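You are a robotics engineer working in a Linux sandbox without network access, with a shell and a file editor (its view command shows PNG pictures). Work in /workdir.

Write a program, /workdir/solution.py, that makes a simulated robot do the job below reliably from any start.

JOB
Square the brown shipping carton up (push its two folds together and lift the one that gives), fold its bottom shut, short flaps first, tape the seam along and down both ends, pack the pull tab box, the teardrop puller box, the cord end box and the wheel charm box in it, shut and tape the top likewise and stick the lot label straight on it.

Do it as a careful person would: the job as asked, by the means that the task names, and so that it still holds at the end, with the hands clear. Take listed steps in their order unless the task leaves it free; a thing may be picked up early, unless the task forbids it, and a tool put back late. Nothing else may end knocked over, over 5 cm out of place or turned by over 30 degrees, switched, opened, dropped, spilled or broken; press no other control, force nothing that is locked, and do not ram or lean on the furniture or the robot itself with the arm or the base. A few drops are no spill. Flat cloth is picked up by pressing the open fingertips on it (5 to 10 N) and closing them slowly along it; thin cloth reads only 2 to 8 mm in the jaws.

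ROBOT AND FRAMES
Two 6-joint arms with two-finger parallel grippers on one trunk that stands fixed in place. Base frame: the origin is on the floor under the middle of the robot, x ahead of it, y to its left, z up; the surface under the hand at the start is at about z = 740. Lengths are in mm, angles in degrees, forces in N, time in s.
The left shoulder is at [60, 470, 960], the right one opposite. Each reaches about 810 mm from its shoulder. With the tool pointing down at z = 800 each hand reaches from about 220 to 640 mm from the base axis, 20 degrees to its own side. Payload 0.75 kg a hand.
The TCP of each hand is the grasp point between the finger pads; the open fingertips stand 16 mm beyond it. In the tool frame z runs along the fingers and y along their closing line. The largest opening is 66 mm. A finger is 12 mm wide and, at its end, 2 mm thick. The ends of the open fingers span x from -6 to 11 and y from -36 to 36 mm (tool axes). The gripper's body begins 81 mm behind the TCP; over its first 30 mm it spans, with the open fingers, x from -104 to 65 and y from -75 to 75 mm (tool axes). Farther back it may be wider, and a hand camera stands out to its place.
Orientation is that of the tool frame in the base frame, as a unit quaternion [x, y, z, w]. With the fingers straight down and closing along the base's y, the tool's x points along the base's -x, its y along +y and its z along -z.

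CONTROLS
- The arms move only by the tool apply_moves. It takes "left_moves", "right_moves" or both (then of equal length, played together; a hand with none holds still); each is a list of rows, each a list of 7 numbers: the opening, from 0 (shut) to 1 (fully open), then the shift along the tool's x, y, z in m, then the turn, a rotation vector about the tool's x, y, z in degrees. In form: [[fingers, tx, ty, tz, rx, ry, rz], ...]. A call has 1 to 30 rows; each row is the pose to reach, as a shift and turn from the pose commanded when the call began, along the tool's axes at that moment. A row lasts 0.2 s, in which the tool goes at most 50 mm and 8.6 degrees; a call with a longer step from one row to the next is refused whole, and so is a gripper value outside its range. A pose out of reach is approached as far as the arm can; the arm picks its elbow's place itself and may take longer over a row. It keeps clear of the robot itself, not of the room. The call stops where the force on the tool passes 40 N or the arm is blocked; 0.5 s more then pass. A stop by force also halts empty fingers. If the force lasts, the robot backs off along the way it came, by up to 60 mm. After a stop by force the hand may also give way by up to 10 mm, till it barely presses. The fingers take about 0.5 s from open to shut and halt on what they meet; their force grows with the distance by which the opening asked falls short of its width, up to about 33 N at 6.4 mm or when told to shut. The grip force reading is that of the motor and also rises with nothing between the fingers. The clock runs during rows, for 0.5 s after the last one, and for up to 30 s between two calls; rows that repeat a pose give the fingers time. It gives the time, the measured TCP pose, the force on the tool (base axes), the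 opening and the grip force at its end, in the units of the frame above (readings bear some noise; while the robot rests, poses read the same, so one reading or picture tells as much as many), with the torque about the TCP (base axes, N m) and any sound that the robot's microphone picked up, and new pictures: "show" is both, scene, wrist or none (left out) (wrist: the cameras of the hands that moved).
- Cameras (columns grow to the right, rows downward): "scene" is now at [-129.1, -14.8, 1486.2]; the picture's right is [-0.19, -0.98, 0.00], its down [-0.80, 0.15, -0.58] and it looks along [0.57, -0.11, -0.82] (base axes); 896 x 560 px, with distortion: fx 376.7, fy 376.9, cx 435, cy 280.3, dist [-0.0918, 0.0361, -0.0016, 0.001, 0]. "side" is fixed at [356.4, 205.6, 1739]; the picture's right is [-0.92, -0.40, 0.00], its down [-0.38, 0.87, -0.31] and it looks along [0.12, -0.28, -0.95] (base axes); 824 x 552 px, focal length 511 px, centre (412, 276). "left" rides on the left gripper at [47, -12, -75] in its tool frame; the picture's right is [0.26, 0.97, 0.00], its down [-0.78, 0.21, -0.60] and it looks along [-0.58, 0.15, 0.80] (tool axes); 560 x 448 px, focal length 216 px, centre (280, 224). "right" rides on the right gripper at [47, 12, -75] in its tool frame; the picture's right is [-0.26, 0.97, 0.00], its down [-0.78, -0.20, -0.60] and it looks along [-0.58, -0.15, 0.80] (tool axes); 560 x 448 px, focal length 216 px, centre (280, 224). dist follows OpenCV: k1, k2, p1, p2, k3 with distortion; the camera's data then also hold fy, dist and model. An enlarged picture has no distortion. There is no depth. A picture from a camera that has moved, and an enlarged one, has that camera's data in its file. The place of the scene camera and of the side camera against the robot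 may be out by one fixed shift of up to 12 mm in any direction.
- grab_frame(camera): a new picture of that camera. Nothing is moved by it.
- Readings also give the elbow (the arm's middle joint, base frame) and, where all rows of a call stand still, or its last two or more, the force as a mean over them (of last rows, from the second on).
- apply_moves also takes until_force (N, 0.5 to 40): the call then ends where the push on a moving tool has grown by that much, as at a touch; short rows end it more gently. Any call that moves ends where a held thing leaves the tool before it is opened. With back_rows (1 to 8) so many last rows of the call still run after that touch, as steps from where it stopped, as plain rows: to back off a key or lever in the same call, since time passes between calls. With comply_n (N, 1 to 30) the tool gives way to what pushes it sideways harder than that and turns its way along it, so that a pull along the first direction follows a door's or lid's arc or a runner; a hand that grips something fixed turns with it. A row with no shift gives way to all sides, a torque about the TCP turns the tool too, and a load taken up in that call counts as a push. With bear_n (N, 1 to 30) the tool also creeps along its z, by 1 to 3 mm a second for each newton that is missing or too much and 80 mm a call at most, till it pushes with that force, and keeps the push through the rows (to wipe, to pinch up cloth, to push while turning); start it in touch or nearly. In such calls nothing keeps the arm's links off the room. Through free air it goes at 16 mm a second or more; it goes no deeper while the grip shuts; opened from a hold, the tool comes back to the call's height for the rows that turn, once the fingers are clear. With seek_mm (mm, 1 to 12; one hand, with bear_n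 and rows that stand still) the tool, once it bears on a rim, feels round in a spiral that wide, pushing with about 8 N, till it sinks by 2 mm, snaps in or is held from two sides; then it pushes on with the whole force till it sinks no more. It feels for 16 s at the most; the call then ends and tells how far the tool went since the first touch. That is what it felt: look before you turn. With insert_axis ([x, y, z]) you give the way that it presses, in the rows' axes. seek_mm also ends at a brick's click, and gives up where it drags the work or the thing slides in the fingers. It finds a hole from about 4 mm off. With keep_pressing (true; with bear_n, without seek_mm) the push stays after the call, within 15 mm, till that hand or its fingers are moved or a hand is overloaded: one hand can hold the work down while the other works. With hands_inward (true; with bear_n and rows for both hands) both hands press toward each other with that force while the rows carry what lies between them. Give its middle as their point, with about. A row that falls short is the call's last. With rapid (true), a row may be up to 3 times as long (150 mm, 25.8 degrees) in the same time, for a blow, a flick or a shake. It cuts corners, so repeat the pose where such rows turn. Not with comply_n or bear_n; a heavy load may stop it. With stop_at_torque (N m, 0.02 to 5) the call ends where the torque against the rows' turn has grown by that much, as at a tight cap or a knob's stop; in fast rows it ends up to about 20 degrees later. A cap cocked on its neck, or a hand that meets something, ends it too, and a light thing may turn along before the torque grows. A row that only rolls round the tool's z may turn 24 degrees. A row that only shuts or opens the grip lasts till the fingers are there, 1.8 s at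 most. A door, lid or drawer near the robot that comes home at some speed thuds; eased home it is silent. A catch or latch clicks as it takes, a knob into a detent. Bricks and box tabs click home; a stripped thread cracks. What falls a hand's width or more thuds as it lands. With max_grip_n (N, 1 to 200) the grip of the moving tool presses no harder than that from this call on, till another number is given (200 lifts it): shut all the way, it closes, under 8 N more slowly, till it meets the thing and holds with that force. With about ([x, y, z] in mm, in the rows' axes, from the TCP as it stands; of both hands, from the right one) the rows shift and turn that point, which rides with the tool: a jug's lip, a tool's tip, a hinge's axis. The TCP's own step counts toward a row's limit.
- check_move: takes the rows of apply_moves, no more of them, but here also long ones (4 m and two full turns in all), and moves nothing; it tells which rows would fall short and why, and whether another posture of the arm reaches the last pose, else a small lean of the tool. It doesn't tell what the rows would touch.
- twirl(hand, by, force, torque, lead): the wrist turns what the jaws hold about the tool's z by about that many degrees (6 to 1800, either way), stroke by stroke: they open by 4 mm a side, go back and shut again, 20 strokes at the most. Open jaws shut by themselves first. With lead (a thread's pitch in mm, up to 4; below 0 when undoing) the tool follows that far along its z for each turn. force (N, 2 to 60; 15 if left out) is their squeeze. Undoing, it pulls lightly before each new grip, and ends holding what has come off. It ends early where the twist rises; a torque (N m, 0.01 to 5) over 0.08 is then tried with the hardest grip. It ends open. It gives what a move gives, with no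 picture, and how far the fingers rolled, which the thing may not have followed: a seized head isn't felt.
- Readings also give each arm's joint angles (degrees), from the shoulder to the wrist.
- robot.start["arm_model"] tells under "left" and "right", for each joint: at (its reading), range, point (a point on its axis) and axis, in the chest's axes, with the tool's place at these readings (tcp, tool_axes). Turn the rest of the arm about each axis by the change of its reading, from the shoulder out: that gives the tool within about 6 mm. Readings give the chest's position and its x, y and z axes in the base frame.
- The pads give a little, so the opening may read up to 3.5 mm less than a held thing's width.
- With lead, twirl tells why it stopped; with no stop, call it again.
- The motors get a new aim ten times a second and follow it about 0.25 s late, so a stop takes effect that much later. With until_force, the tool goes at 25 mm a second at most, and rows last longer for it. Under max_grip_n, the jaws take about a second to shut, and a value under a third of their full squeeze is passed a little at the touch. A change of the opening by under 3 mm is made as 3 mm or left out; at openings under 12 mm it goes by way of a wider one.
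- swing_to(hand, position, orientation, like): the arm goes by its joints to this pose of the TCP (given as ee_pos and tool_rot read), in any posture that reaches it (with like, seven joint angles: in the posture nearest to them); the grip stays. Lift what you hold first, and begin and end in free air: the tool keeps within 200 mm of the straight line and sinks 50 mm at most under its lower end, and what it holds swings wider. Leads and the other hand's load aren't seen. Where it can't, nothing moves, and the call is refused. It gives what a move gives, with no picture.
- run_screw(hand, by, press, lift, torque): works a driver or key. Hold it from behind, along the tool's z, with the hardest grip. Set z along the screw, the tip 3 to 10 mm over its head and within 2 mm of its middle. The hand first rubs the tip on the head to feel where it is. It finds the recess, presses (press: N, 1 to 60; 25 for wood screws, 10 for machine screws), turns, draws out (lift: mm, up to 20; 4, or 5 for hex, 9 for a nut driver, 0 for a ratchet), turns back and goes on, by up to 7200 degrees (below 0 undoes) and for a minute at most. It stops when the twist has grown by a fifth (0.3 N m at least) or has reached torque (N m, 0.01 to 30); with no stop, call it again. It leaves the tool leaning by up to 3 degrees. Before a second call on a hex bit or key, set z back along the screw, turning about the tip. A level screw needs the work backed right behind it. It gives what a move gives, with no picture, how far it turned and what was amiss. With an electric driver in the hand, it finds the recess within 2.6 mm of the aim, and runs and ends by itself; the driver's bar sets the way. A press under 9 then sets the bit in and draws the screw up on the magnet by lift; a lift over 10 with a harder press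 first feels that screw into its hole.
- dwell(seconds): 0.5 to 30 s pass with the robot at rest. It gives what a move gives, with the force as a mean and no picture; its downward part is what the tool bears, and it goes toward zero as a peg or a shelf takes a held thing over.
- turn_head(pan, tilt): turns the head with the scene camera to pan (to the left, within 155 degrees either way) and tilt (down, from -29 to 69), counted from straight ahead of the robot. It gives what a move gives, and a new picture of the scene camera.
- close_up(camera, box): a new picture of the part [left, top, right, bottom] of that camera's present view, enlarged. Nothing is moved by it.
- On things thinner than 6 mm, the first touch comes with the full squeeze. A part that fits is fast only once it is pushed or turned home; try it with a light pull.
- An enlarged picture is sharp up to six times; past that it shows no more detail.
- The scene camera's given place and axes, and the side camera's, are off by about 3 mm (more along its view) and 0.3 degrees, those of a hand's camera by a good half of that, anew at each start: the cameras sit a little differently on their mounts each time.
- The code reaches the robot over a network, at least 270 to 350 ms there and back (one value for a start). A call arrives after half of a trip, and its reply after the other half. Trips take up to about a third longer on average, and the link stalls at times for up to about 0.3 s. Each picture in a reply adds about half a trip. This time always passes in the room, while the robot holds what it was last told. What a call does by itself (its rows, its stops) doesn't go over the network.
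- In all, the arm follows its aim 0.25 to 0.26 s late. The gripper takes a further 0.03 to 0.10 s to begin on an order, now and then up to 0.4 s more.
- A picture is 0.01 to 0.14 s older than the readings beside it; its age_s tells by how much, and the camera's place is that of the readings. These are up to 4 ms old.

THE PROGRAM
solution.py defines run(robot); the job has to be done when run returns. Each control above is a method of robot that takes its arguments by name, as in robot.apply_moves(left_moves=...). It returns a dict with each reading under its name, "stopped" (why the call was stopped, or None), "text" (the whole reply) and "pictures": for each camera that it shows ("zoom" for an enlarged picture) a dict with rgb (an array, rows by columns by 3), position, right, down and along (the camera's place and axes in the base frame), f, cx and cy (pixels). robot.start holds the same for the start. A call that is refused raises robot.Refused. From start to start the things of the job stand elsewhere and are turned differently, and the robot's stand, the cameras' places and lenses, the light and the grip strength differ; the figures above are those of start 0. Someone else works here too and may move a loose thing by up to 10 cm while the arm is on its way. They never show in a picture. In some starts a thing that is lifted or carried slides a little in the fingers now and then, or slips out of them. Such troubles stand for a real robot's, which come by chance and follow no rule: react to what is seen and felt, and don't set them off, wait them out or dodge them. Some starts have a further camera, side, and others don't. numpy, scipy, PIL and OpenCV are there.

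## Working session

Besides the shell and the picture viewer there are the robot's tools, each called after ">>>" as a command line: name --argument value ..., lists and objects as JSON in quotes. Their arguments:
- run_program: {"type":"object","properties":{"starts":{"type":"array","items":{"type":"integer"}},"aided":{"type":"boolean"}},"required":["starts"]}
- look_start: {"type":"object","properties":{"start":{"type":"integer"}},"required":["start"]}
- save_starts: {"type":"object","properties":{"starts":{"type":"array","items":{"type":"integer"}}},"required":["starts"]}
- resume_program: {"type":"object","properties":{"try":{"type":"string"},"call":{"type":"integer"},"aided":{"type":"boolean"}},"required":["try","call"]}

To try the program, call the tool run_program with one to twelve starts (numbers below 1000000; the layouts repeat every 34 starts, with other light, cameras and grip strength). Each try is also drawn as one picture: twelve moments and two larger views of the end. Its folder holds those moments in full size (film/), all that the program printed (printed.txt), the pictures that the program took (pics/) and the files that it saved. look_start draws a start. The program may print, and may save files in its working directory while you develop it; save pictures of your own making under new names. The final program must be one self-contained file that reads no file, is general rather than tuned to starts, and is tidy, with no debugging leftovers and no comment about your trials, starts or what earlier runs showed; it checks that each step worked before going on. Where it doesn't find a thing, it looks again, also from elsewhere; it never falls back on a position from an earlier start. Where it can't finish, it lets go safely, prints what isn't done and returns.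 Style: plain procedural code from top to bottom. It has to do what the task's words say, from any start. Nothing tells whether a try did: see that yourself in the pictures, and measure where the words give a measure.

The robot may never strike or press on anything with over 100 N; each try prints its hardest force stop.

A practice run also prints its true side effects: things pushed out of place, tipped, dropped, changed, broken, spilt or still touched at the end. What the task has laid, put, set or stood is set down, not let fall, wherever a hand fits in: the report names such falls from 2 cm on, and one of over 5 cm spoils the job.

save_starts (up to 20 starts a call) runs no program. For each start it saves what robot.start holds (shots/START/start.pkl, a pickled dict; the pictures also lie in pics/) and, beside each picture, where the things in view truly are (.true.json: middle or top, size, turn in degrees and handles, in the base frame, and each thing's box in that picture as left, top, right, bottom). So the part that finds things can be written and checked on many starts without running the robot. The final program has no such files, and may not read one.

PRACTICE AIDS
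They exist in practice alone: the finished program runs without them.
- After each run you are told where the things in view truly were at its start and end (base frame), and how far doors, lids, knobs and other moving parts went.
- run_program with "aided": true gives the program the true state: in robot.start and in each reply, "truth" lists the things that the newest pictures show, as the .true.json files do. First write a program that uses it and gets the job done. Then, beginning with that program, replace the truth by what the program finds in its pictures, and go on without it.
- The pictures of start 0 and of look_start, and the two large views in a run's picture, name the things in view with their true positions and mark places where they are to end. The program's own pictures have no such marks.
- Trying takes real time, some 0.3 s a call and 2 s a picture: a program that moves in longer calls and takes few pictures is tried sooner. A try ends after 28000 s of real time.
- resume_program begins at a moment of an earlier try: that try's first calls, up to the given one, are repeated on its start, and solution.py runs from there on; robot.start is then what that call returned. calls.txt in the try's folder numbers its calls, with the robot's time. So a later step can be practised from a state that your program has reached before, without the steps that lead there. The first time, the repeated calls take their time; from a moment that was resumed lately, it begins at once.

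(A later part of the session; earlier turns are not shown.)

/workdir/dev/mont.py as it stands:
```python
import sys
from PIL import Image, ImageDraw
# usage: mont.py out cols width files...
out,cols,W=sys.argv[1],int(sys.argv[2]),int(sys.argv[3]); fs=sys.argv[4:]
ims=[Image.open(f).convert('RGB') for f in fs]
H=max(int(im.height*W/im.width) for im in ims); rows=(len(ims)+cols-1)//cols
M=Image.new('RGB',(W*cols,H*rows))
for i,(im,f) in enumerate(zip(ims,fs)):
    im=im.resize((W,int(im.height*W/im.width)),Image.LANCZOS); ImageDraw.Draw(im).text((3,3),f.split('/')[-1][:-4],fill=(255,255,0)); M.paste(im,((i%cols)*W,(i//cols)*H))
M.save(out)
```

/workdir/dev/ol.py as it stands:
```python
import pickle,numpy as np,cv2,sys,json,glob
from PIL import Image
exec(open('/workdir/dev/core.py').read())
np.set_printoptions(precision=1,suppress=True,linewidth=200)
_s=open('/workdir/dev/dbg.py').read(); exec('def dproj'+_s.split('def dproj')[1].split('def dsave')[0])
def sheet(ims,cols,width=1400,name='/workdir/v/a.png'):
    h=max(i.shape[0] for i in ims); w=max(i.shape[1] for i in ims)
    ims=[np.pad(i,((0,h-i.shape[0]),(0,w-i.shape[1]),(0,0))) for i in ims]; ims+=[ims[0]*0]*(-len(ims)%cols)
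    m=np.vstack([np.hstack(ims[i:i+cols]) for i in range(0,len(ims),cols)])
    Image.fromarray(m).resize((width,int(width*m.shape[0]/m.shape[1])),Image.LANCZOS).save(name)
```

```bash
cd /workdir && cat dev/dbg.py dev/dry.py b.sh r.sh o.sh; for f in e7 e16 e23 e27 e29 e30 e31; do echo "#### $f"; cat dev/$f.py; done
```

```text
# ---- debugging aids
import builtins, json
from PIL import Image
np.set_printoptions(precision=1, suppress=True, linewidth=200)
T = {}
MEM = {}; WARN=[0]
def print(*a):
    if bot is not None and hasattr(bot, 'apply_moves'): builtins.print(*a, file=open('out.txt', 'a'))
    else: builtins.print(*a)
def rep(h, tag='', J=0):
    a = arm[h]
    print(f"{tag} t={latest['time']:.0f} {h[0]} aim {aim(h)} err {point(h)-aim(h)} rot {rotvec(a['facing']@a['R'].T)} F {a['force']} w {a['width']}" + (f" J {a['angles']}" if J else ''))
def dproj(c, P):
    d = np.atleast_2d(vec(P)) - c['position']; x = d@c['right']/(d@c['along']); y = d@c['down']/(d@c['along'])
    if c.get('dist') is not None:
        k1, k2, p1, p2, k3 = c['dist']; r2 = x*x+y*y; k = 1+r2*(k1+r2*(k2+r2*k3))
        x, y = x*k+2*p1*x*y+p2*(r2+2*x*x), y*k+p1*(r2+2*y*y)+2*p2*x*y
    return np.column_stack([c['cx']+c['f']*x, c['cy']+c.get('fy', c['f'])*y])
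def dsave(p, name):
    Image.fromarray(p['rgb']).save(name+'.png')
    json.dump({k: (np.asarray(v).tolist()) for k, v in p.items() if k != 'rgb'}, open(name+'.json', 'w'))
def snap(cam, name, P=None, size=300):
    c = p = bot.grab_frame(camera=cam)['pictures'][cam]
    if P is not None:
        u, v = dproj(c, P)[0]; H, W = c['rgb'].shape[:2]; hw = min(W/2, c['f']*size/2/np.linalg.norm(vec(P)-c['position'])); hh = hw*H/W
        u = np.clip(u, hw, W-hw); v = np.clip(v, hh, H-hh)
        p = bot.close_up(camera=cam, box=[int(u-hw), int(v-hh), int(u+hw), int(v+hh)])['pictures']['zoom']
    dsave(p, name); return p
def tru(*names, cams=('scene', 'side')):
    T.clear()
    for c in cams:
        for t in bot.grab_frame(camera=c).get('truth') or []: T[t['name'].replace('brown shipping carton', 'C')] = t
    for n, t in T.items():
        if any(k in n for k in names): print('   ', n, {k: v for k, v in t.items() if k in ('centre', 'top', 'yaw', 'tilt', 'now', 'foot_top_z')})
    return T
def angs(tag='', cams=('side',)):
    tru(cams=cams)
    print('  ', tag, ' '.join(f"{''.join(w[0] for w in n.split()[1:])}={t['now']:.0f}" for n, t in sorted(T.items()) if 'now' in t and abs(t['now']) > 1.5), '|', ' '.join(f"{n} {t.get('centre', t.get('top'))} y{t['yaw']} t{t.get('tilt')}" for n, t in T.items() if n in ('C', 'C inside')))
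def flat_truth():
    t = tru()['C inside']; C = rz(t['yaw']+90); c = vec(t['top'][0], t['top'][1], 0)+C@vec(40, 0, 0)
    return C, (lambda x, y, z: c+C@vec(x, y, z))
OFF29={'left':[0.4,-0.5,0.3,-0.9,-0.25,-0.25],'right':[-1.4,-0.7,0.55,4.3,-0.8,1.3]}
def resume(robot):
    """after resume_program: needs state.pkl content pasted in STATE"""
    start_arms(robot)
    for h in HANDS: arm[h]['offset']=vec(STATE[h].get('offset',OFF29[h]))
    take_readings(robot.start)
    for h in HANDS:
        adopt(h); arm[h]['sent'] = arm[h]['read']
        for k, v in STATE[h].items():
            if k in('p','R','q') and 'offset' not in STATE[h]: continue
            arm[h][k] = (vec(v[0]), vec(v[1])) if k == 'sent' else vec(v) if isinstance(v, list) else v
    for k, v in STATE.get('mem',{}).items(): MEM[k]=vec(v) if isinstance(v,list) else v
def mark(name):
    take_readings(bot.dwell(seconds=.5))
    st = {h: {k: ([x.tolist() for x in v] if k == 'sent' else np.asarray(v).tolist()) for k, v in arm[h].items() if k in ('p', 'R', 'q', 'push', 'side', 'trim', 'sent', 'g', 'contact', 'load', 'load_at', 'offset', 'holds')} for h in HANDS}
    st['time']=latest['time']; st['mem']={k:np.asarray(v).tolist() for k,v in MEM.items()}
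    open('marks.txt', 'a').write(name+' '+json.dumps(st)+'\n')


def others(cams=('side','scene')):
    tru(cams=cams)
    for n,t in T.items():
        if not n.startswith('C ') and not n.endswith('box') and 'label' not in n and 'leaflet' not in n: print('     ',n,{k:v for k,v in t.items() if k not in('name','box')})
def gun_true(zguess):
    """true gun pose (origin, axes) from truth"""
    g=tru()['red tape gun']; c=vec(g['centre']); d=unit(vec(g['handles'][0])-c)
    u=unit(UP-d*(UP@d)); v=np.cross(d,u); al=np.clip(cosd(g['tilt'])/u[2],-1,1)
    z=max((al*u+s*np.sqrt(1-al*al)*v for s in(1,-1)),key=lambda z:z@zguess)
    a=np.degrees(np.arctan2(-17.5,-93.7)); x=rot(-a*z)@d
    return c,np.column_stack([x,np.cross(z,x),z])
ROLLER=vec(141.5,-50.5,0)
def gun_calib():
    a=arm['right']; c,G=gun_true(-a['facing'][:,2])
    a['contact']=a['facing'].T@(c+G@ROLLER-a['at']); Q=(G@DOWN).T@a['facing']
    print('  gun roller in hand',a['contact'],'rot',rotvec(Q),'true roller',c+G@ROLLER); return Q
def carton_true():
    """centre and axes (x along length left->right wall, y front->back wall, z bottom->top) of the erected carton"""
    tru(); X=Z=None; pts=[]
    A=lambda n,k='axis': vec(T[n][k])
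    print('   T',{n[2:]:(t.get('pivot'),t.get('axis'),t.get('now')) for n,t in T.items() if n.startswith('C ') and 'pivot' in t}, T.get('C'), T.get('C inside'))
def carton_pose(show=True):
    """true centre and axes of the squared carton: X toward the left wall, Y toward the back wall, Z toward its top"""
    tru(); rows=[];
    loc={'left bottom flap':(-112,0,-42),'right bottom flap':(112,0,-42),'left top flap':(-112,0,42),'right top flap':(112,0,42),'front bottom flap':(0,-76,-46),'back bottom flap':(0,77,-46),'front top flap':(0,-76,46),'back top flap':(0,77,46)}
    A=[];B=[]
    for n,l in loc.items():
        if 'C '+n in T: A.append(l); B.append(T['C '+n]['pivot'])
    for n,l in {'C':(0,-76,0),'C back wall':(0,77,0),'C left wall':(-112,0,0),'C right wall':(112,0,0)}.items():
        if n in T: A.append(l); B.append(T[n]['centre'])
    A=vec(A)*[-1,1,1];B=vec(B); r,e=Rotation.align_vectors(B-B.mean(0),A-A.mean(0)); F=r.as_matrix(); c=B.mean(0)-F@A.mean(0)
    if show: builtins.print('   carton',c,'X',np.round(F[:,0],2).tolist(),'Z',np.round(F[:,2],2).tolist(),f'n{len(A)} e{e/len(A)**.5:.1f}',' '.join(f"{''.join(w[0] for w in n.split()[1:])}={t['now']:.0f}" for n, t in sorted(T.items()) if 'now' in t and abs(t['now']) > 1.5),file=open('out.txt','a'))
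    return c,F
_take=take_readings
def take_readings(reply):
    for l in reply.get('text','').split('\n'):
        if l and not l.startswith(('time:','left_','right_','chest','head','left joints allow','right joints allow','picture','truth')) and 'stops so far' not in l: print('   >>',l[:260])
    return _take(reply)
_command_for=command_for
def command_for(h,p,R,push):
    r=_command_for(h,p,R,push); q=arm[h]['q']; lo,hi=arm[h]['range']
    if (q[2]<30 or (q-lo).min()<3 or (hi-q).min()<3) and latest['time']!=WARN[0]: WARN[0]=latest['time']; print('   !! limit',h,p,q)
    return r

def kframe(show=True):
    """work frame of the standing carton: s along the seam (leftward), c across (away), z true height"""
    c,F=carton_pose(show); s=F[:,0]*np.sign(F[1,0]); s=unit([s[0],s[1],0]); K=np.column_stack([s,np.cross(s,UP),UP])
    return K,(lambda *v: vec(c[0],c[1],0)+K@vec(*v))
DRY=False; EXPECT=None
def expect(c,X,Z):
    global EXPECT
    EXPECT=vec(c),np.column_stack([unit(X),np.cross(unit(Z),unit(X)),unit(Z)])
def check(tag):
    if DRY: return
    c,F=carton_pose(False); K=np.column_stack([carton['s'],carton['c'],UP]); sx=F[:,0]*np.sign(F[:,0]@carton['s'])
    d=K.T@(c-carton['centre']); fl=' '.join(f"{''.join(w[0] for w in n.split()[1:])}={t['now']:.0f}" for n, t in sorted(T.items()) if 'now' in t and abs(t['now']) > 1.5 and n.split()[1:]!=['back','wall'])
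    x=''
    if arm['right']['load']>2 and 'red tape gun' in T:
        g,G=gun_true(-arm['right']['facing'][:,2]); x=f"roller {K.T@(g+G@ROLLER-vec(c[0],c[1],0))} a {np.degrees(np.arctan2(-G[2,0],-G[:,0]@K[:,0])):.0f}"
    print(f"{tag:9s} t={latest['time']:.0f} d {d} yaw {np.degrees(np.arctan2(-sx[0],sx[1]))-carton['yaw']:.1f} tilt {np.degrees(np.arccos(np.abs(F[2]).max())):.0f} {fl} | L {K.T@(point('left')-aim('left'))} R {K.T@(point('right')-aim('right'))}",x)
    if tag in MARKS: MEM['centre']=carton['centre']; MEM['yaw']=carton['yaw']; mark(tag)
MARKS=()
def see():
    c,F=carton_pose(False); sx=F[:,0]*np.sign(F[1,0]); return stand_at(c,np.degrees(np.arctan2(-sx[0],sx[1])))
# ---- end of aids
"""dry.py [start]: plays solution.py on a kinematic stand-in; prints per-call joint margins where they are poor"""
import sys,pickle,builtins,traceback,numpy as np
G={'__name__':'sol'}; exec(compile(open('/workdir/solution.py').read(),'solution.py','exec'),G); globals().update({k:v for k,v in G.items() if k not in('print','__name__')})
VERB='-v' in sys.argv
class Dry:
    class Refused(Exception): pass
    def __init__(s,st):
        s.start=st; s.q={h:vec(st[h+'_joint angles'])[JOINTS] for h in HANDS}; s.t=0; s.g={h:1 for h in HANDS}; s.cmd={}
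        start_arms(s)
        if 'STATE' in G:
            for h in HANDS: s.q[h]=vec(G['STATE'][h]['q'])-vec(G['STATE'][h].get('offset',[0]*6)); s.cmd[h]=tuple(map(vec,G['STATE'][h]['sent']))
            s.start={**st,**s.reply(),'arm_model':st['arm_model']}
    def reply(s):
        r={'stopped':None,'text':'','time':s.t,'chest position':s.start['chest position']}
        for h in HANDS:
            p,R=forward(h,s.q[h])[:2]
            r.update({h+'_ee_pos':p,h+'_tool_rot':Rotation.from_matrix(R).as_quat(),h+'_joint angles':np.insert(s.q[h],2,0),h+'_wrist_force':np.zeros(3),h+'_torque':np.zeros(3),h+'_gripper_width':66*s.g[h],h+'_gripper_force':0})
        return r
    def line(s): return [f.lineno-OFFS for f in traceback.extract_stack() if f.filename=='solution.py' and f.lineno>OFFS][-2:]
    def apply_moves(s,**k):
        for h in HANDS:
            if h+'_moves' not in k: continue
            p0,R0=s.cmd[h]; Q=[s.q[h]]; miss=0
            for r in k[h+'_moves']:
                s.cmd[h]=p0+R0@vec(r[1:4])*1000,R0@rot(r[4:]); s.g[h]=r[0]; q,m=inverse(h,*s.cmd[h],Q[-1]); Q.append(q); miss=max(miss,m)
            Q=vec(Q); s.q[h]=Q[-1]; lo,hi=arm[h]['range']; mar=np.minimum(Q-lo,hi-Q).min(0); jump=np.abs(np.diff(Q,axis=0)).max()
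            bad=[f'miss {miss:.0f}']*int(miss>1)+[f'elbow {Q[:,2].min():.0f}']*int(Q[:,2].min()<42)+[f'pitch {np.abs(Q[:,4]).min():.0f}']*int(np.abs(Q[:,4]).min()<17)+[f'j{mar.argmin()} margin {mar.min():.0f}']*int(mar.min()<8)+[f'jump {jump:.0f}']*int(jump>22)
            if bad or VERB: print('L',s.line(),h[0],aim(h).round(),Q[-1].round(),*bad)
        s.t+=.2*len(r)+1; return s.reply()
    def swing_to(s,hand,position,orientation,like=None):
        s.cmd[hand]=vec(position),Rotation.from_quat(orientation).as_matrix(); s.q[hand],m=inverse(hand,*s.cmd[hand],vec(like)[JOINTS])
        if m>1 or VERB: print('L',s.line(),'swing',hand,s.q[hand].round(),round(m))
        return s.reply()
    def dwell(s,seconds): return s.reply()
OFFS=open('/workdir/solution.py').read().split('# ---- end of aids')[0].count('\n')+1+(2 if 'STATE' in G else 0)
G['DRY']=True; G['print']=lambda *a:None
for n in ('snap','mark','others','angs','rep'): G[n]=lambda *a,**k:None
G['carton_pose']=lambda show=True:G['EXPECT']
G['feel']=lambda *a,**k:True
st=pickle.load(open('/workdir/shots/29/start.pkl','rb'))
G['run'](Dry(st)); print('dry done')
#!/bin/bash
# b.sh files... : build solution.py from core + dbg + given dev files
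cd /workdir; f=""; for x in "$@"; do f="$f dev/$x.py"; done; cat dev/core.py dev/dbg.py $f > solution.py; python3 -m py_compile solution.py
#!/bin/bash
# r.sh run mark files... : build solution.py for a resume at that mark; prints the call number
cd /workdir; run=$1; mk=$2; shift 2
python3 - "$run" "$mk" > dev/_state.py <<'P'
import sys
run,mk=sys.argv[1:3]
import glob
d=glob.glob(f'/workdir/runs/{run}*')[0]
L=[l for l in open(d+'/marks.txt') if l.split()[0]==mk][-1]
print('import json\nSTATE=json.loads(r"""'+L.split(' ',1)[1].strip()+'""")')
import json
t=json.loads(L.split(' ',1)[1]).get('time')
c=[l.strip() for l in open(d+'/calls.txt') if 'dwell' in l and (t is None or abs(float(l.split()[1])-t)<.6)]
print(d.split('/')[-1],c,file=sys.stderr)
P
./b.sh _state "$@"
#!/bin/bash
# o.sh [cols width names...] : show out.txt of last run and montage
cd /workdir; d=$(ls -dt runs/*/ | head -1); echo $d; cut -c1-${CUT:-190} $d/out.txt | tail -${TAIL:-80}
rm -f v/a.png; if [ -n "$1" ]; then c=$1; w=$2; shift 2; f=""; for n in "$@"; do for g in $d/$n.png; do [ -f $g ] && f="$f $g"; done; done; python3 dev/mont.py v/a.png $c $w $f; fi
#### e7
def wall_now():
    angs()
    return T['C left wall']['now'] if 'C left wall' in T else T['C right wall']['now'] if 'C right wall' in T else 180-T['C back wall']['now']
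def hook(W,f,dz,out=0,x=-30):
    K=vec(0,-110-150*cosd(f)-4*sind(f),744+150*sind(f)-4*cosd(f)+dz)
    e=np.interp(f,[2,25],[4,14]); a=max(f,54)
    return W(*(K+e*vec(0,cosd(a),-sind(a))+out*vec(0,-sind(a),-cosd(a))+[x,0,0]))
def run(robot):
    start_arms(robot)
    swing('left',[300,300,1000],DOWN); swing('right',[300,-400,1000],DOWN)
    C,W=flat_truth()
    RL=C@ry(-45)@rz(-90)@DOWN; RR=C@rx(30)@DOWN
    arm['left']['contact']=vec(2.5,2*np.sign(-RL[2,1]),16); arm['right']['contact']=vec(2.5,-33,16)
    y=-22
    move([to(W(-142,y,820),RL,0),to(W(-142,y,770))],[to(W(-30,-275,820),RR),to(W(-30,-275,770))]); rep('left',J=1); rep('right')
    move(to(W(-142,y,755)),to(W(-30,-275,755)),step=5); rep('left'); rep('right')
    feel({'left':-UP,'right':-UP},hold=2); z={h:point(h)[2] for h in HANDS}; print(z)
    lift=6.5
    for k in range(4):
        go('left',[to(W(-142,y,z['left']+lift+6),push=[0,0,0]),to(W(-142,y,z['left']+lift+6)),to(W(-132,y,z['left']+lift))],step=4); rep('left')
        go('left',to(W(-114,y,z['left']+lift)),step=3); rep('left'); angs()
        snap('left',f'l0{k}',point('left'),60)
        go('left',to(aim('left')+C@vec(3,0,-4)),step=2); rep('left')
        feel({'left':-UP},hold=5); rep('left')
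        h=point('left')[2]-z['left']; print('height',h)
        snap('left',f'l1{k}',point('left'),60)
        C,W=flat_truth()
        if 2<h<7: break
        lift+=-3 if h>7 else 1
        go('left',to(aim('left')+[0,0,10],push=[0,0,0]))
    go('left',to(push=[0,0,-9])); dz=z['right']-740
    mark('lip')
    go('right',to(hook(W,2,dz,-1),push=C@vec(-.5,1.5,0)),step=3)
    f=2
    for top in (50,70,90,110,130,150):
        go('right',[to(hook(W,a,dz),push=C@vec(0,1,0)) for a in np.arange(f+3,top+3,5)],step=10); rep('right',top); wall_now()
        if top in(90,150): snap('scene',f's{top}',W(0,-40,790),600)
        low=max(top-70,2)
        go('right',[to(hook(W,a,dz),push=[0,0,0]) for a in np.arange(top,low-1,-4)],step=10); f=low
        print('rest',wall_now())
    bot.dwell(seconds=10); wall_now()
    snap('scene','s0',W(0,-40,790),600)
    mark('over')
#### e16
def run(robot):
    resume(robot)
    move([to(push=[0,0,0]),to(aim('left')+[-20,0,8]),to(aim('left')+[-60,30,60]),to([330,280,960])],[to(aim('right')+[0,-40,30]),to([350,-260,960])])
    for h in HANDS: swing(h,arm[h]['p'],arm[h]['R'])
    expect([529,-21,818],[0,1,0],[1,0,0])
    c,F=carton_pose(); C=rz(np.degrees(np.arctan2(F[1,2],F[0,2]))); a=arm['right']; a['contact']=vec(2.5,0,6)
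    R0=C@axes([cosd(30),sind(30),0],[0,0,-1]); g=C@vec(-108,0,76.5)
    go('right',[to(c+g-70*R0[:,2]+[0,0,30],R0,.6),to(c+g-40*R0[:,2]),to(c+g)],step=25)
    go('right',[to(g=0),to(),to(),to()])
    Q1=ry(90)@C.T; c1=vec(385,-45,862)
    go('right',to(c+g+[0,0,30]),step=10)
    go('right',[to(c+(c1-c)*f+[0,0,10+40*np.sin(np.pi*f*.9)]+rot(rotvec(Q1)*f)@g,rot(rotvec(Q1)*f)@R0) for f in (.25,.5,.75,1)],turn=5); carton_pose(); rep('right',J=1)
    go('right',to(c1+Q1@g-[0,0,3]),step=6); expect(c1,[0,1,0],-UP)
    go('right',[to(g=.6),to(),to(),to(aim('right')-50*a['R'][:,2])],step=15)
    go('right',to([380,-260,1040],rx(30)@rz(90)@DOWN,1)); kframe()
    mark('stood')
    S={'left':1,'right':-1}
    for h in HANDS: arm[h]['contact']=vec(2.5,0,16)
    def lean(h,l): return axes(-S[h]*s*sind(l)-UP*cosd(l),S[h]*cx)
    def arc(h,f,r,off=0): return W(S[h]*(111-r*sind(f)+(7+off)*cosd(f)),0,903+r*cosd(f)+(7+off)*sind(f))
    for h,o in (('right','left'),('left','right')):
        K,W=kframe(); s,cx=K[:,0],K[:,1]
        move(**{o:[to(arc(o,0,-5,60)+[0,0,50],lean(o,55),1),to(arc(o,0,-5,0))],h:[to(arc(h,0,62,50)+[0,0,40],lean(h,55),1),to(arc(h,0,62,8))]}); rep(o,J=1); rep(h,J=1)
        for f in (5,10,15,20,30,45,60,75,90):
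            go(h,[to(arc(h,f,62-f/6)),to()],step=5); print(f,'lag',(K.T@(point(h)-aim(h))),(K.T@(point(o)-aim(o))),'F',K.T@arm[h]['force'],K.T@arm[o]['force']); carton_pose()
        snap('side','d'+h,W(0,0,900),500)
        move(**{h:[to(arc(h,70,50,20)),to(arc(h,30,60,40))],o:[to(),to(aim(o)+40*S[o]*s)]}); carton_pose()
    mark('shorts')
    K,W=kframe(); s,cx=K[:,0],K[:,1]; RV=axes(-UP,s)
    for depth,gap in ((15,66),(25,66),(25,45),(25,32),(25,22),(25,14)):
        go('right',[to(W(-110,0,1010),RV,1),to(W(-90,0,980)),to(W(-90,0,905-depth))],step=12)
        go('right',[to(W(-116+gap/2,0,905-depth),g=gap/66),to(),to()],step=5); rep('right',(depth,gap)); carton_pose()
        go('right',[to(W(-90,0,905-depth),g=1),to(),to(W(-90,0,980))],step=12); K,W=kframe(); s,cx=K[:,0],K[:,1]
    bot.dwell(seconds=15); carton_pose()
    mark('one')
#### e23
MARKS=('shorts','shut','gun','half','taped')
def run(robot):
    resume(robot); expect([386,-48,861],[0,1,0],-UP); see()
    fold_short_flaps(903,(vec(378,-88,0),21))
    fold_long_flaps(907)
    take_gun(vec(507,-491,769),7)
    tape_seam(909)
    put_gun_back(vec(507,-491,769),7)
    snap('side','d0',on(0,0,900),400); others(); mark('back')
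#### e27
SP={'p':(vec(359,161),-125),'t':(vec(342,263),54),'c':(vec(561,175),-135),'w':(vec(495,263),129)}
MARKS=('upright','packed','shifted')
BOXES=['pull tab box','teardrop puller box','cord end box','wheel charm box']
def box_true(n):
    if DRY: return SP[n[0]]
    t=tru()[n]; return vec(t['centre'][:2]),t['yaw']
def boxes_now(): 
    if DRY: return
    tru(); K=np.column_stack([carton['s'],carton['c'],UP])
    print('   ',*[f"{n[0]} {K.T@(vec(T[n]['centre'])-carton['centre'])} y{T[n]['yaw']} t{T[n].get('tilt')}" for n in BOXES if n in T])
def run(robot):
    resume(robot); expect([372,-79,861],[-.35,.94,0],-UP); see()
    for n,spot in (('pull tab box',(360,410)),('cord end box',(470,410))):
        take_box(*box_true(n)); put_box(spot,easiest_way(spot,(90,270)),TABLE,870); SP[n[0]]=vec(spot),90; print(box_true(n))
    see()
    turn_over((vec(375,50,0),-2))
    snap('scene','d0',on(0,0,830),500)
    expect([375,50,788],[0,1,0],UP)
    go('right',via('right',vec(330,-380,1000),DOWN))
    s,c=see()
    for n,(at,floor) in zip(BOXES,((22,747),(22,781),(-3,744),(-3,778))):
        take_box(*box_true(n)); put_box(on(at,15,0),c,floor,950); check(n[:6]); boxes_now()
        if n[0]=='t': push_stack_left(); check('pushed'); boxes_now()
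    check('packed'); snap('side','d1',on(0,0,830),400)
    see(); shift_carton((vec(378,-88,0),21)); boxes_now()
#### e29
SP={'p':(vec(360,410),90),'t':(vec(342,263),54),'c':(vec(470,410),90),'w':(vec(495,263),129)}
MARKS=('packed','shifted','shorts','shut','taped')
BOXES=['pull tab box','teardrop puller box','cord end box','wheel charm box']
def box_true(n):
    if DRY: return SP[n[0]]
    t=tru()[n]; return vec(t['centre'][:2]),t['yaw']
def boxes_now(): 
    if DRY: return
    tru(); K=np.column_stack([carton['s'],carton['c'],UP])
    print('   ',*[f"{n[0]} {K.T@(vec(T[n]['centre'])-carton['centre'])} y{T[n]['yaw']} t{T[n].get('tilt')}" for n in BOXES if n in T])
def run(robot):
    resume(robot); expect([375,50,788],[0,1,0],UP)
    go('right',via('right',vec(330,-380,1000),DOWN))
    s,c=see()
    for n,(at,floor,tilt) in zip(BOXES,((70,748,22),(0,744,0),(70,782,22),(0,778,0))):
        take_box(*box_true(n)); put_box(on(at,15,0),c,floor,955,tilt); check(n[:6]); boxes_now()
    check('packed'); snap('side','d1',on(0,0,830),400)
    see(); goal=vec(378,-88,0),21; shift_carton(goal); boxes_now()
    expect([378,-88,788],[-.358,.934,0],UP); see()
    fold_short_flaps(830,goal); boxes_now()
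    fold_long_flaps(834)
    take_gun(vec(512,-495,769),7)
    see()
    tape_seam(836)
    put_gun_back(vec(507,-491,769),7)
    snap('side','d0',on(0,0,836),400); others(); mark('back')
#### e30
SP={'p':(vec(360,410),90),'t':(vec(342,263),54),'c':(vec(470,410),90),'w':(vec(495,263),129)}
MARKS=('shorts','shut','taped')
BOXES=['pull tab box','teardrop puller box','cord end box','wheel charm box']
def box_true(n):
    if DRY: return SP[n[0]]
    t=tru()[n]; return vec(t['centre'][:2]),t['yaw']
def boxes_now(): 
    if DRY: return
    tru(); K=np.column_stack([carton['s'],carton['c'],UP])
    print('   ',*[f"{n[0]} {K.T@(vec(T[n]['centre'])-carton['centre'])} y{T[n]['yaw']} t{T[n].get('tilt')}" for n in BOXES if n in T])
def run(robot):
    resume(robot); goal=vec(378,-88,0),21
    expect([378,-88,788],[-.358,.934,0],UP); see()
    fold_short_flaps(830,goal); boxes_now()
    fold_long_flaps(834)
    take_gun(vec(512,-495,769),7)
    see()
    tape_seam(836)
    put_gun_back(vec(507,-491,769),7)
    snap('side','d0',on(0,0,836),400); others(); mark('back')
#### e31
MARKS=('gun','half')
def tr(tag=''):
    if DRY: return
    K=np.column_stack([carton['s'],carton['c'],UP]); tru(cams=('side',))
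    if 'red tape gun' not in T: tru()
    g=T['red tape gun']; c=vec(g['centre']); d=unit(vec(g['handles'][0])-c); u=unit(UP-d*(UP@d)); v=np.cross(d,u); al=np.clip(cosd(g['tilt'])/u[2],-1,1)
    z=max((al*u+s*np.sqrt(1-al*al)*v for s in(1,-1)),key=lambda z:-z@arm['right']['facing'][:,2]); x=rot(-np.degrees(np.arctan2(-17.5,-93.7))*z)@d; G=np.column_stack([x,np.cross(z,x),z])
    print(f"{tag:6s} aim {K.T@(aim('right')-carton['centre'])} err {K.T@(point('right')-aim('right'))} roller {K.T@(c+G@ROLLER-carton['centre'])} a {np.degrees(np.arctan2(-G[2,0],-G[:,0]@K[:,0])):.0f} axis {np.round(K.T@z,2).tolist()}")
def run(robot):
    resume(robot); expect([378,-88,788],[-.358,.934,0],UP); top=836
    s,c=see(); take_gun(vec(512,-495,769),7); s,c=see(); a=arm['right']
    go('right', via('right', on(-172, 0, top + 190), gun_leaning(68)))
    a['contact'] = ROLLER_IN_HAND
    go('right', [to(on(-152, 0, top - 25), gun_leaning(90)), to(on(-140, 0, top - 56))], step=20)
    settle('right'); check('gun')
    go('right', [to(on(-126, 0, top - 50)), to(on(-126, 0, top - 40),push=5 * s)], step=5); tr('touch')
    go('right', [to(on(-126, 0, top - 6))], step=5); tr('wall')
    go('right', [to(on(-126, 0, top + 16)), to(on(-108, 0, top + 20), push=[0, 0, 0]), to(on(-90, 0, top + 18))], step=5); tr('over')
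    go('right', [to(on(-88, 0, top + 12)), to(on(-84, 0, top + 12),push=-6 * UP), to()], step=5); tr('edge')
    go('right', to(on(0, 0, top + 12), gun_leaning(90)), step=10)
    away = unit(.62 * s + .78 * c)
    go('left', [to(push=[0, 0, 0]), to(on(85, 15, top + 30)), to(on(66, 58, top + 30), leaning(-away, 50, np.cross(away, UP)), .45),
                to(on(62, 55, top + 4)), to(push=-14 * UP)], step=15)
    check('half')
    for x,l in ((30,75),(60,60),(75,52),(90,46),(105,42),(114,41)):
        go('right',to(on(x,0,top+12),gun_leaning(l),push=-6*UP),step=8,turn=4); tr()
    snap('side','d1',on(80,0,836),300); snap('right','d2',on(80,0,836),200)
    for t in (20,40,60,80,90):
        n=s*sind(t)+UP*cosd(t); go('right',[to(on(114,0,top)+12*n+(2*s if t<90 else 0),gun_leaning(40),push=-4*n)],step=4); tr(f't{t}')
    for z in (8,16,30,48): go('right',[to(on(126,0,top-z))],step=5); tr()
    snap('side','d3',on(80,0,836),300); snap('right','d4',on(80,0,836),200)
    for lean in (45,50,55,60):
        go('right', [to(R=gun_leaning(lean)), to()], turn=3); tr('cut')
        if 'snap' in latest['text']: break
    go('right', [to(push=[0, 0, 0]), to(on(150, 0, top - 35), gun_leaning(65)), to(on(150, -10, top + 50), gun_leaning(75))], step=15)
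    go('left', [to(push=[0, 0, 0]), to(aim('left') + 40 * UP + 30 * away), to(on(200, 150, top + 100))])
    go('right', [to(on(0, -20, top + 60), gun_leaning(90)), to(on(-130, -20, top + 60))])
    snap('side','d0',on(0,0,836),400)
```

```bash
cd /workdir && cat dev/cal1.py dev/c1.py dev/lay.py dev/rect.py; ls shots/29 shots/29/pics; cat shots/29/pics/*scene*.true.json | head -c 3500
```

```text
exec(open('/workdir/dev/ol.py').read())
class Fake: pass
def chroma(im):
    f=cv2.GaussianBlur(im.astype(np.float32),(0,0),.8)+4
    return np.dstack([np.log(f[...,0]/f[...,2]),np.log(f[...,1]**2/f[...,0]/f[...,2])/2]),f.mean(2)
def outline(pic,poly):
    ch,v=chroma(pic['rgb']); inside=np.zeros(v.shape,np.uint8); cv2.fillPoly(inside,[np.clip(poly,-3000,3000).astype(np.int32)],1)
    sel=(inside>0)&(v>70)&(ch[...,0]>.3)
    if sel.sum()<500: return np.zeros((0,2))
    m=np.median(ch[sel],0); d=np.hypot((ch[...,0]-m[0])/(.45*m[0]),(ch[...,1]-m[1])/.12)
    mask=cv2.morphologyEx(((d<1)&(v>45)).astype(np.uint8),cv2.MORPH_OPEN,np.ones((3,3),np.uint8))
    n,lab=cv2.connectedComponents(mask); keep=[i for i in range(1,n) if (lab==i).sum()>300 and inside[lab==i].mean()>.5]
    mask=np.isin(lab,keep).astype(np.uint8); mask=cv2.morphologyEx(mask,cv2.MORPH_CLOSE,np.ones((5,5),np.uint8))
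    cs=cv2.findContours(mask,cv2.RETR_EXTERNAL,cv2.CHAIN_APPROX_NONE)[0]
    if not cs: return np.zeros((0,2))
    P=np.vstack([c[:,0] for c in cs]); dark=cv2.dilate(cv2.morphologyEx((v<75).astype(np.uint8),cv2.MORPH_OPEN,np.ones((5,5),np.uint8)),np.ones((9,9),np.uint8))
    H,Wd=v.shape; ok=(dark[P[:,1],P[:,0]]==0)&(P[:,0]>3)&(P[:,1]>3)&(P[:,0]<Wd-4)&(P[:,1]<H-4)
    return P[ok][::3]+.5
def side_dist(rays,pos,corners):
    """angular distance of rays to the nearest side"""
    out=[]
    for a,b in zip(corners,np.roll(corners,-1,0)):
        n=unit(np.cross(a-pos,b-pos)); out.append(rays@n)
    out=vec(out); return out[np.abs(out).argmin(0),np.arange(len(rays))]
def load(s):
    D=pickle.load(open(f'/workdir/runs/035_start{s}/cal.pkl','rb')); f=Fake(); f.start=D[0]['start']; start_arms(f)
    t=D[0]['truth']['C inside']; C=rz(t['yaw']+90); c=vec(t['top'][0], t['top'][1], 0)+C@vec(40, 0, 0); W=lambda x,y,z:c+C@vec(x,y,z)
    K=vec([W(-122,110,745),W(122,110,745),W(122,-260,748),W(-122,-260,748)])
    for d in D[1:]:
        p=d['pic']; px=outline(p,dproj(p,K)); B=np.column_stack([p['right'],p['down'],p['along']])
        d['px']=px; d['rays']=np.column_stack([(px-[p['cx'],p['cy']])/p['f'],np.ones(len(px))])@B.T@d['facing']
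        d['cam']=d['facing'].T@(p['position']-d['at']); st=forward(d['h'],d['q']); d['w']=weight_torque(*st); d['st']=st
    return D,K
def resid(x,ds,K,mode):
    out=[]
    for d in ds:
        dq=x[:6].copy()
        if 'flex' in mode: dq+=x[12:18]*d['w']
        if 'play' in mode: dq+=x[18:24]*np.tanh(d['w']/.03)
        if 'gain' in mode: dq+=x[24:30]*(d['q']-arm[d['h']]['zero'])/60
        p,R=forward(d['h'],d['q']+dq)[:2]; R=R@d['st'][1].T@d['facing']; p=p-d['st'][0]+d['at']
        Km=(K-K.mean(0))@rz(x[32]).T+K.mean(0)+[x[30],x[31],0]
        r=d['rays']@rot(x[6:9]).T@R.T; out.append(side_dist(r,p+R@(d['cam']+x[9:12]),Km)*216)
    return out
if __name__=='__main__':
  for s in (29,4,27):
    D,K=load(s)
    for h in HANDS:
        ds=[d for d in D[1:] if d['h']==h and len(d['px'])>20]
        x=np.zeros(33); prior=np.r_[[5]*6,[.2]*3,[1.5]*3,[1,.3,.3,2,2,2],[1]*6,[1]*6,.5,.5,.3]
        for mode in ([],['flex'],['flex','play'],['flex','play','gain']):
            for sc in (8,1) if not mode else (1,):
                r=least_squares(lambda x:np.r_[np.concatenate(resid(x,ds,K,mode)),x/prior*3],x,loss='soft_l1' if sc>1 else 'cauchy',f_scale=sc,max_nfev=25); x=r.x
            e=resid(x,ds,K,mode); print(s,h,mode,'med',np.median(np.abs(np.concatenate(e))).round(2),'off',x[:6],'flex',x[12:18].round(2).tolist() if mode else '','play',x[18:24] if len(mode)>1 else '',x[24:30] if len(mode)>2 else '')
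        print('   ',vec([np.median(np.abs(v)) for v in e]),x[6:12],x[30:])
import pickle
def run(robot):
    start_arms(robot)
    PARK={'left':vec(250,450,1050),'right':vec(250,-450,1050)}
    for h in HANDS: swing(h,PARK[h],DOWN)
    C,W=flat_truth(); c=W(0,-60,745); rng=np.random.default_rng(1); data=[dict(truth=dict(T),scene=bot.grab_frame(camera='scene')['pictures']['scene'],start={k:v for k,v in robot.start.items() if k!='pictures'})]
    for h,s in (('left',1),('right',-1)):
        q0=arm[h]['angles'].copy(); poses=[]
        while len(poses)<22:
            p=vec(rng.uniform(280,480),s*rng.uniform(-60,330),rng.uniform(900,1020))
            rad=unit([p[0]-60,p[1]-s*470,0]); az=rng.uniform(-70,70); lean=rng.uniform(0,85)
            d=rz(az)@rad; R=rot(np.cross(d,UP)*lean)@rz(np.degrees(np.arctan2(d[1],d[0])))@DOWN@rz(rng.uniform(-110,110))
            cam=p+R@vec(47,-12*s,-75); look=R@vec(-.58,.15*s,.8)
            if unit(c-cam)@look<cosd(28): continue
            if min((p+R@vec(x,y,z))[2] for x,y,z in [(-112,0,-95),(65,0,-73),(0,75,-81),(0,-75,-81)])<860: continue
            q=q0
            for f in np.linspace(.1,1,10): q,m=inverse(h,PARK[h]+(p-PARK[h])*f,rot(rotvec(R@DOWN.T)*f)@DOWN,q)
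            lo,hi=arm[h]['range']
            if m>.5 or q[2]<45 or (q-lo).min()<8 or (hi-q).min()<8 or (p-200*R[:,2])[0]<200: continue
            poses.append((p,R,q))
        order=[]; q=q0
        while poses:
            i=int(np.argmin([np.abs(x[2]-q).sum() for x in poses])); order.append(poses.pop(i)); q=order[-1][2]
        for p,R,q in order+order[-2:-6:-1]:
            try: swing(h,p,R,like=q)
            except robot.Refused as e: print('refused',str(e)[:100]); continue
            r=bot.grab_frame(camera=h)
            data.append(dict(h=h,pic=r['pictures'][h],truth=r.get('truth'),q=arm[h]['angles'],at=arm[h]['at'],facing=arm[h]['facing'],goal=p))
        swing(h,PARK[h],DOWN,like=q0)
    pickle.dump(data,open('cal.pkl','wb'))
import json,glob,numpy as np,cv2
def truth(s):
    T={}
    for f in glob.glob(f'/workdir/shots/{s}/pics/*.true.json'):
        t=json.load(open(f))
        for x in (t if isinstance(t,list) else t.get('things',t)): T[x['name'].replace('brown shipping carton','C')]=x
    return T
if __name__=='__main__':
    import pickle,sys
    sys.path.insert(0,'/workdir/dev'); from rect import *
    tiles=[]
    for s in range(34):
        T=truth(s); st=pickle.load(open(f'/workdir/shots/{s}/start.pkl','rb'))
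        f=lambda n:'%4d %4d %4d'%(*T[n]['centre'][:2],T[n]['yaw']) if n in T else '   -    -    -'
        print(s,'C',f('C'),'|gun',f('red tape gun'),'|fd',f('label feeder'),'side' in st['pictures'])
        c=st['pictures']['scene']
        im=rect(c,A(0,0,740),A(0,-1,0),A(1,0,0),(-600,750),(150,900),s=.24,grid=100)
        cv2.putText(im,str(s),(150,20),0,.6,(255,0,0),2); tiles.append(im)
    tiles+= [tiles[0]*0]
    Image.fromarray(np.vstack([np.hstack(tiles[i:i+5]) for i in range(0,35,5)])).save('/workdir/v/a.png')
import sys; sys.path.insert(0,'/workdir/dev')
from lib0 import *
def load(path):
    c={k:(np.array(v) if isinstance(v,list) else v) for k,v in json.load(open(path+'.json')).items()}
    c['rgb']=np.array(Image.open(path+'.png').convert('RGB')); return c
def rect(c,o,ex,ey,xr,yr,s=3,grid=20):
    xs=np.arange(xr[0],xr[1],1/s); ys=np.arange(yr[1],yr[0],-1/s)
    X,Y=np.meshgrid(xs,ys); P=A(o)+X.reshape(-1,1)*A(ex)+Y.reshape(-1,1)*A(ey)
    uv=proj(c,P).reshape(X.shape+(2,)).astype(np.float32)-0.5
    im=cv2.remap(c['rgb'],uv[...,0],uv[...,1],cv2.INTER_CUBIC)
    if grid:
        ov=im.copy()
        for x in range(int(np.ceil(xr[0]/grid)*grid),int(xr[1]),grid):
            u=int((x-xr[0])*s); cv2.line(ov,(u,0),(u,im.shape[0]),(0,255,255),1); cv2.putText(im,str(x),(u+1,10),0,.35,(255,255,0),1); cv2.putText(ov,str(x),(u+1,10),0,.35,(255,255,0),1)
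        for y in range(int(np.ceil(yr[0]/grid)*grid),int(yr[1]),grid):
            v=int((yr[1]-y)*s); cv2.line(ov,(0,v),(im.shape[1],v),(0,255,255),1); cv2.putText(im,str(y),(0,v-1),0,.35,(255,255,0),1); cv2.putText(ov,str(y),(0,v-1),0,.35,(255,255,0),1)
        im=cv2.addWeighted(im,.75,ov,.25,0)
    return im
shots/29:
pics
start.pkl

shots/29/pics:
000_left.json
000_left.png
000_left.true.json
000_right.json
000_right.png
000_right.true.json
000_scene.json
000_scene.png
000_scene.true.json
000_side.json
000_side.png
000_side.true.json
{"time_s": 0.0, "things": [{"name": "pull tab box", "centre": [355.0, 142.0, 757.0], "size": [90.0, 52.0, 34.0], "yaw": -127.0, "tilt": 0, "foot_top_z": [740.0, 774.0], "box": [423, 348, 478, 408]}, {"name": "brown shipping carton inside", "top": [474.0, -34.0, 818.0], "size": [208.0, 138.0], "yaw": -92.0}, {"name": "teardrop puller box", "centre": [342.0, 263.0, 757.0], "size": [90.0, 52.0, 34.0], "yaw": 54.0, "tilt": 0, "foot_top_z": [740.0, 774.0], "box": [356, 339, 408, 396]}, {"name": "cord end box", "centre": [557.0, 146.0, 757.0], "size": [90.0, 52.0, 34.0], "yaw": -133.0, "tilt": 0, "foot_top_z": [740.0, 774.0], "box": [453, 272, 499, 321]}, {"name": "wheel charm box", "centre": [495.0, 263.0, 757.0], "size": [90.0, 52.0, 34.0], "yaw": 129.0, "tilt": 0, "foot_top_z": [740.0, 774.0], "box": [384, 286, 436, 327]}, {"name": "lot label", "centre": [654.0, 215.0, 815.0], "size": [76.0, 114.0, 0.0], "yaw": -90.0, "tilt": 0, "foot_top_z": [814.0, 816.0], "box": [431, 218, 480, 259]}, {"name": "brown shipping carton left bottom flap", "centre": [435.0, 2.0, 748.0], "handles": [[404.0, -21.0, 749.0]], "moves": "turns", "axis": [-0.03, -1.0, 0.03], "pivot": [473.0, 1.0, 748.0], "now": 0.0, "shut_open": [90.0, 0.0], "box": [492, 338, 578,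 392]}, {"name": "brown shipping carton front bottom flap", "centre": [430.0, -33.0, 742.0], "handles": [[401.0, 4.0, 742.0]], "moves": "turns", "axis": [0.03, 1.0, 0.0], "pivot": [468.0, -34.0, 742.0], "now": 0.0, "shut_open": [90.0, 0.0], "box": [491, 361, 612, 408]}, {"name": "brown shipping carton back bottom flap", "centre": [425.0, -182.0, 751.0], "handles": [[394.0, -217.0, 751.0]], "moves": "turns", "axis": [-0.03, -1.0, 0.0], "pivot": [463.0, -184.0, 751.0], "now": 0.0, "shut_open": [90.0, 0.0], "box": [574, 358, 704, 431]}, {"name": "brown shipping carton right bottom flap", "centre": [428.0, -218.0, 744.0], "handles": [[399.0, -193.0, 744.0]], "moves": "turns", "axis": [0.03, 1.0, -0.03], "pivot": [466.0, -219.0, 744.0], "now": -0.0, "shut_open": [90.0, 0.0], "box": [614, 404, 667, 420]}, {"name": "brown shipping carton left wall", "centre": [515.0, 0.0, 748.0], "moves": "turns", "axis": [-1.0, 0.03, 0.0], "pivot": [512.0, -75.0, 749.0], "now": 2.0, "shut_open": [90.0, 0.0], "box": [500, 306, 585, 359]}, {"name": "brown shipping carton back wall", "centre": [509.0, -185.0, 751.0], "moves": "turns", "axis": [-1.0, 0.03, 0.0], "pivot": [505.0, -295.0, 749.0], "now": 178.0, "shut_open": [90.0, 0.0], "box": [579, 321, 705, 394]}, {"name": "brown shipping carton left top flap", "centre": [595.0, -3.0, 748.0], "handles": [[625.0, -4.0, 748.0]], "moves": "turns", "axis": [0.03, 1.0, -0.03], "pivot": [557.0, -2.0, 748.0], "now": 0.0, "shut_open": [90.0, 0.0], "box": [512, 281, 587, 324]}, {"name": "label feeder", "centre": [680.0, 215.0, 777.0], "size": [120.0, 118.0, 75.0], "yaw": -90.0, "tilt": 0, "foot_top_z": [740.0, 815.0], "box": [425, 210, 492, 276]}, {"name": "brown shipping carton front top flap", "centre": [597.0, -38.0, 742.0], "handles": [[627.0, -39.0, 742.0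]], "moves": "turns", "axis": [-0.03, -1.0, 0.0], "pivot": [559.0, -37.0, 742.0], "now": 0.0, "shut_open": [90.0, 0.0], "box": [585, 308, 590, 324]}]}
```

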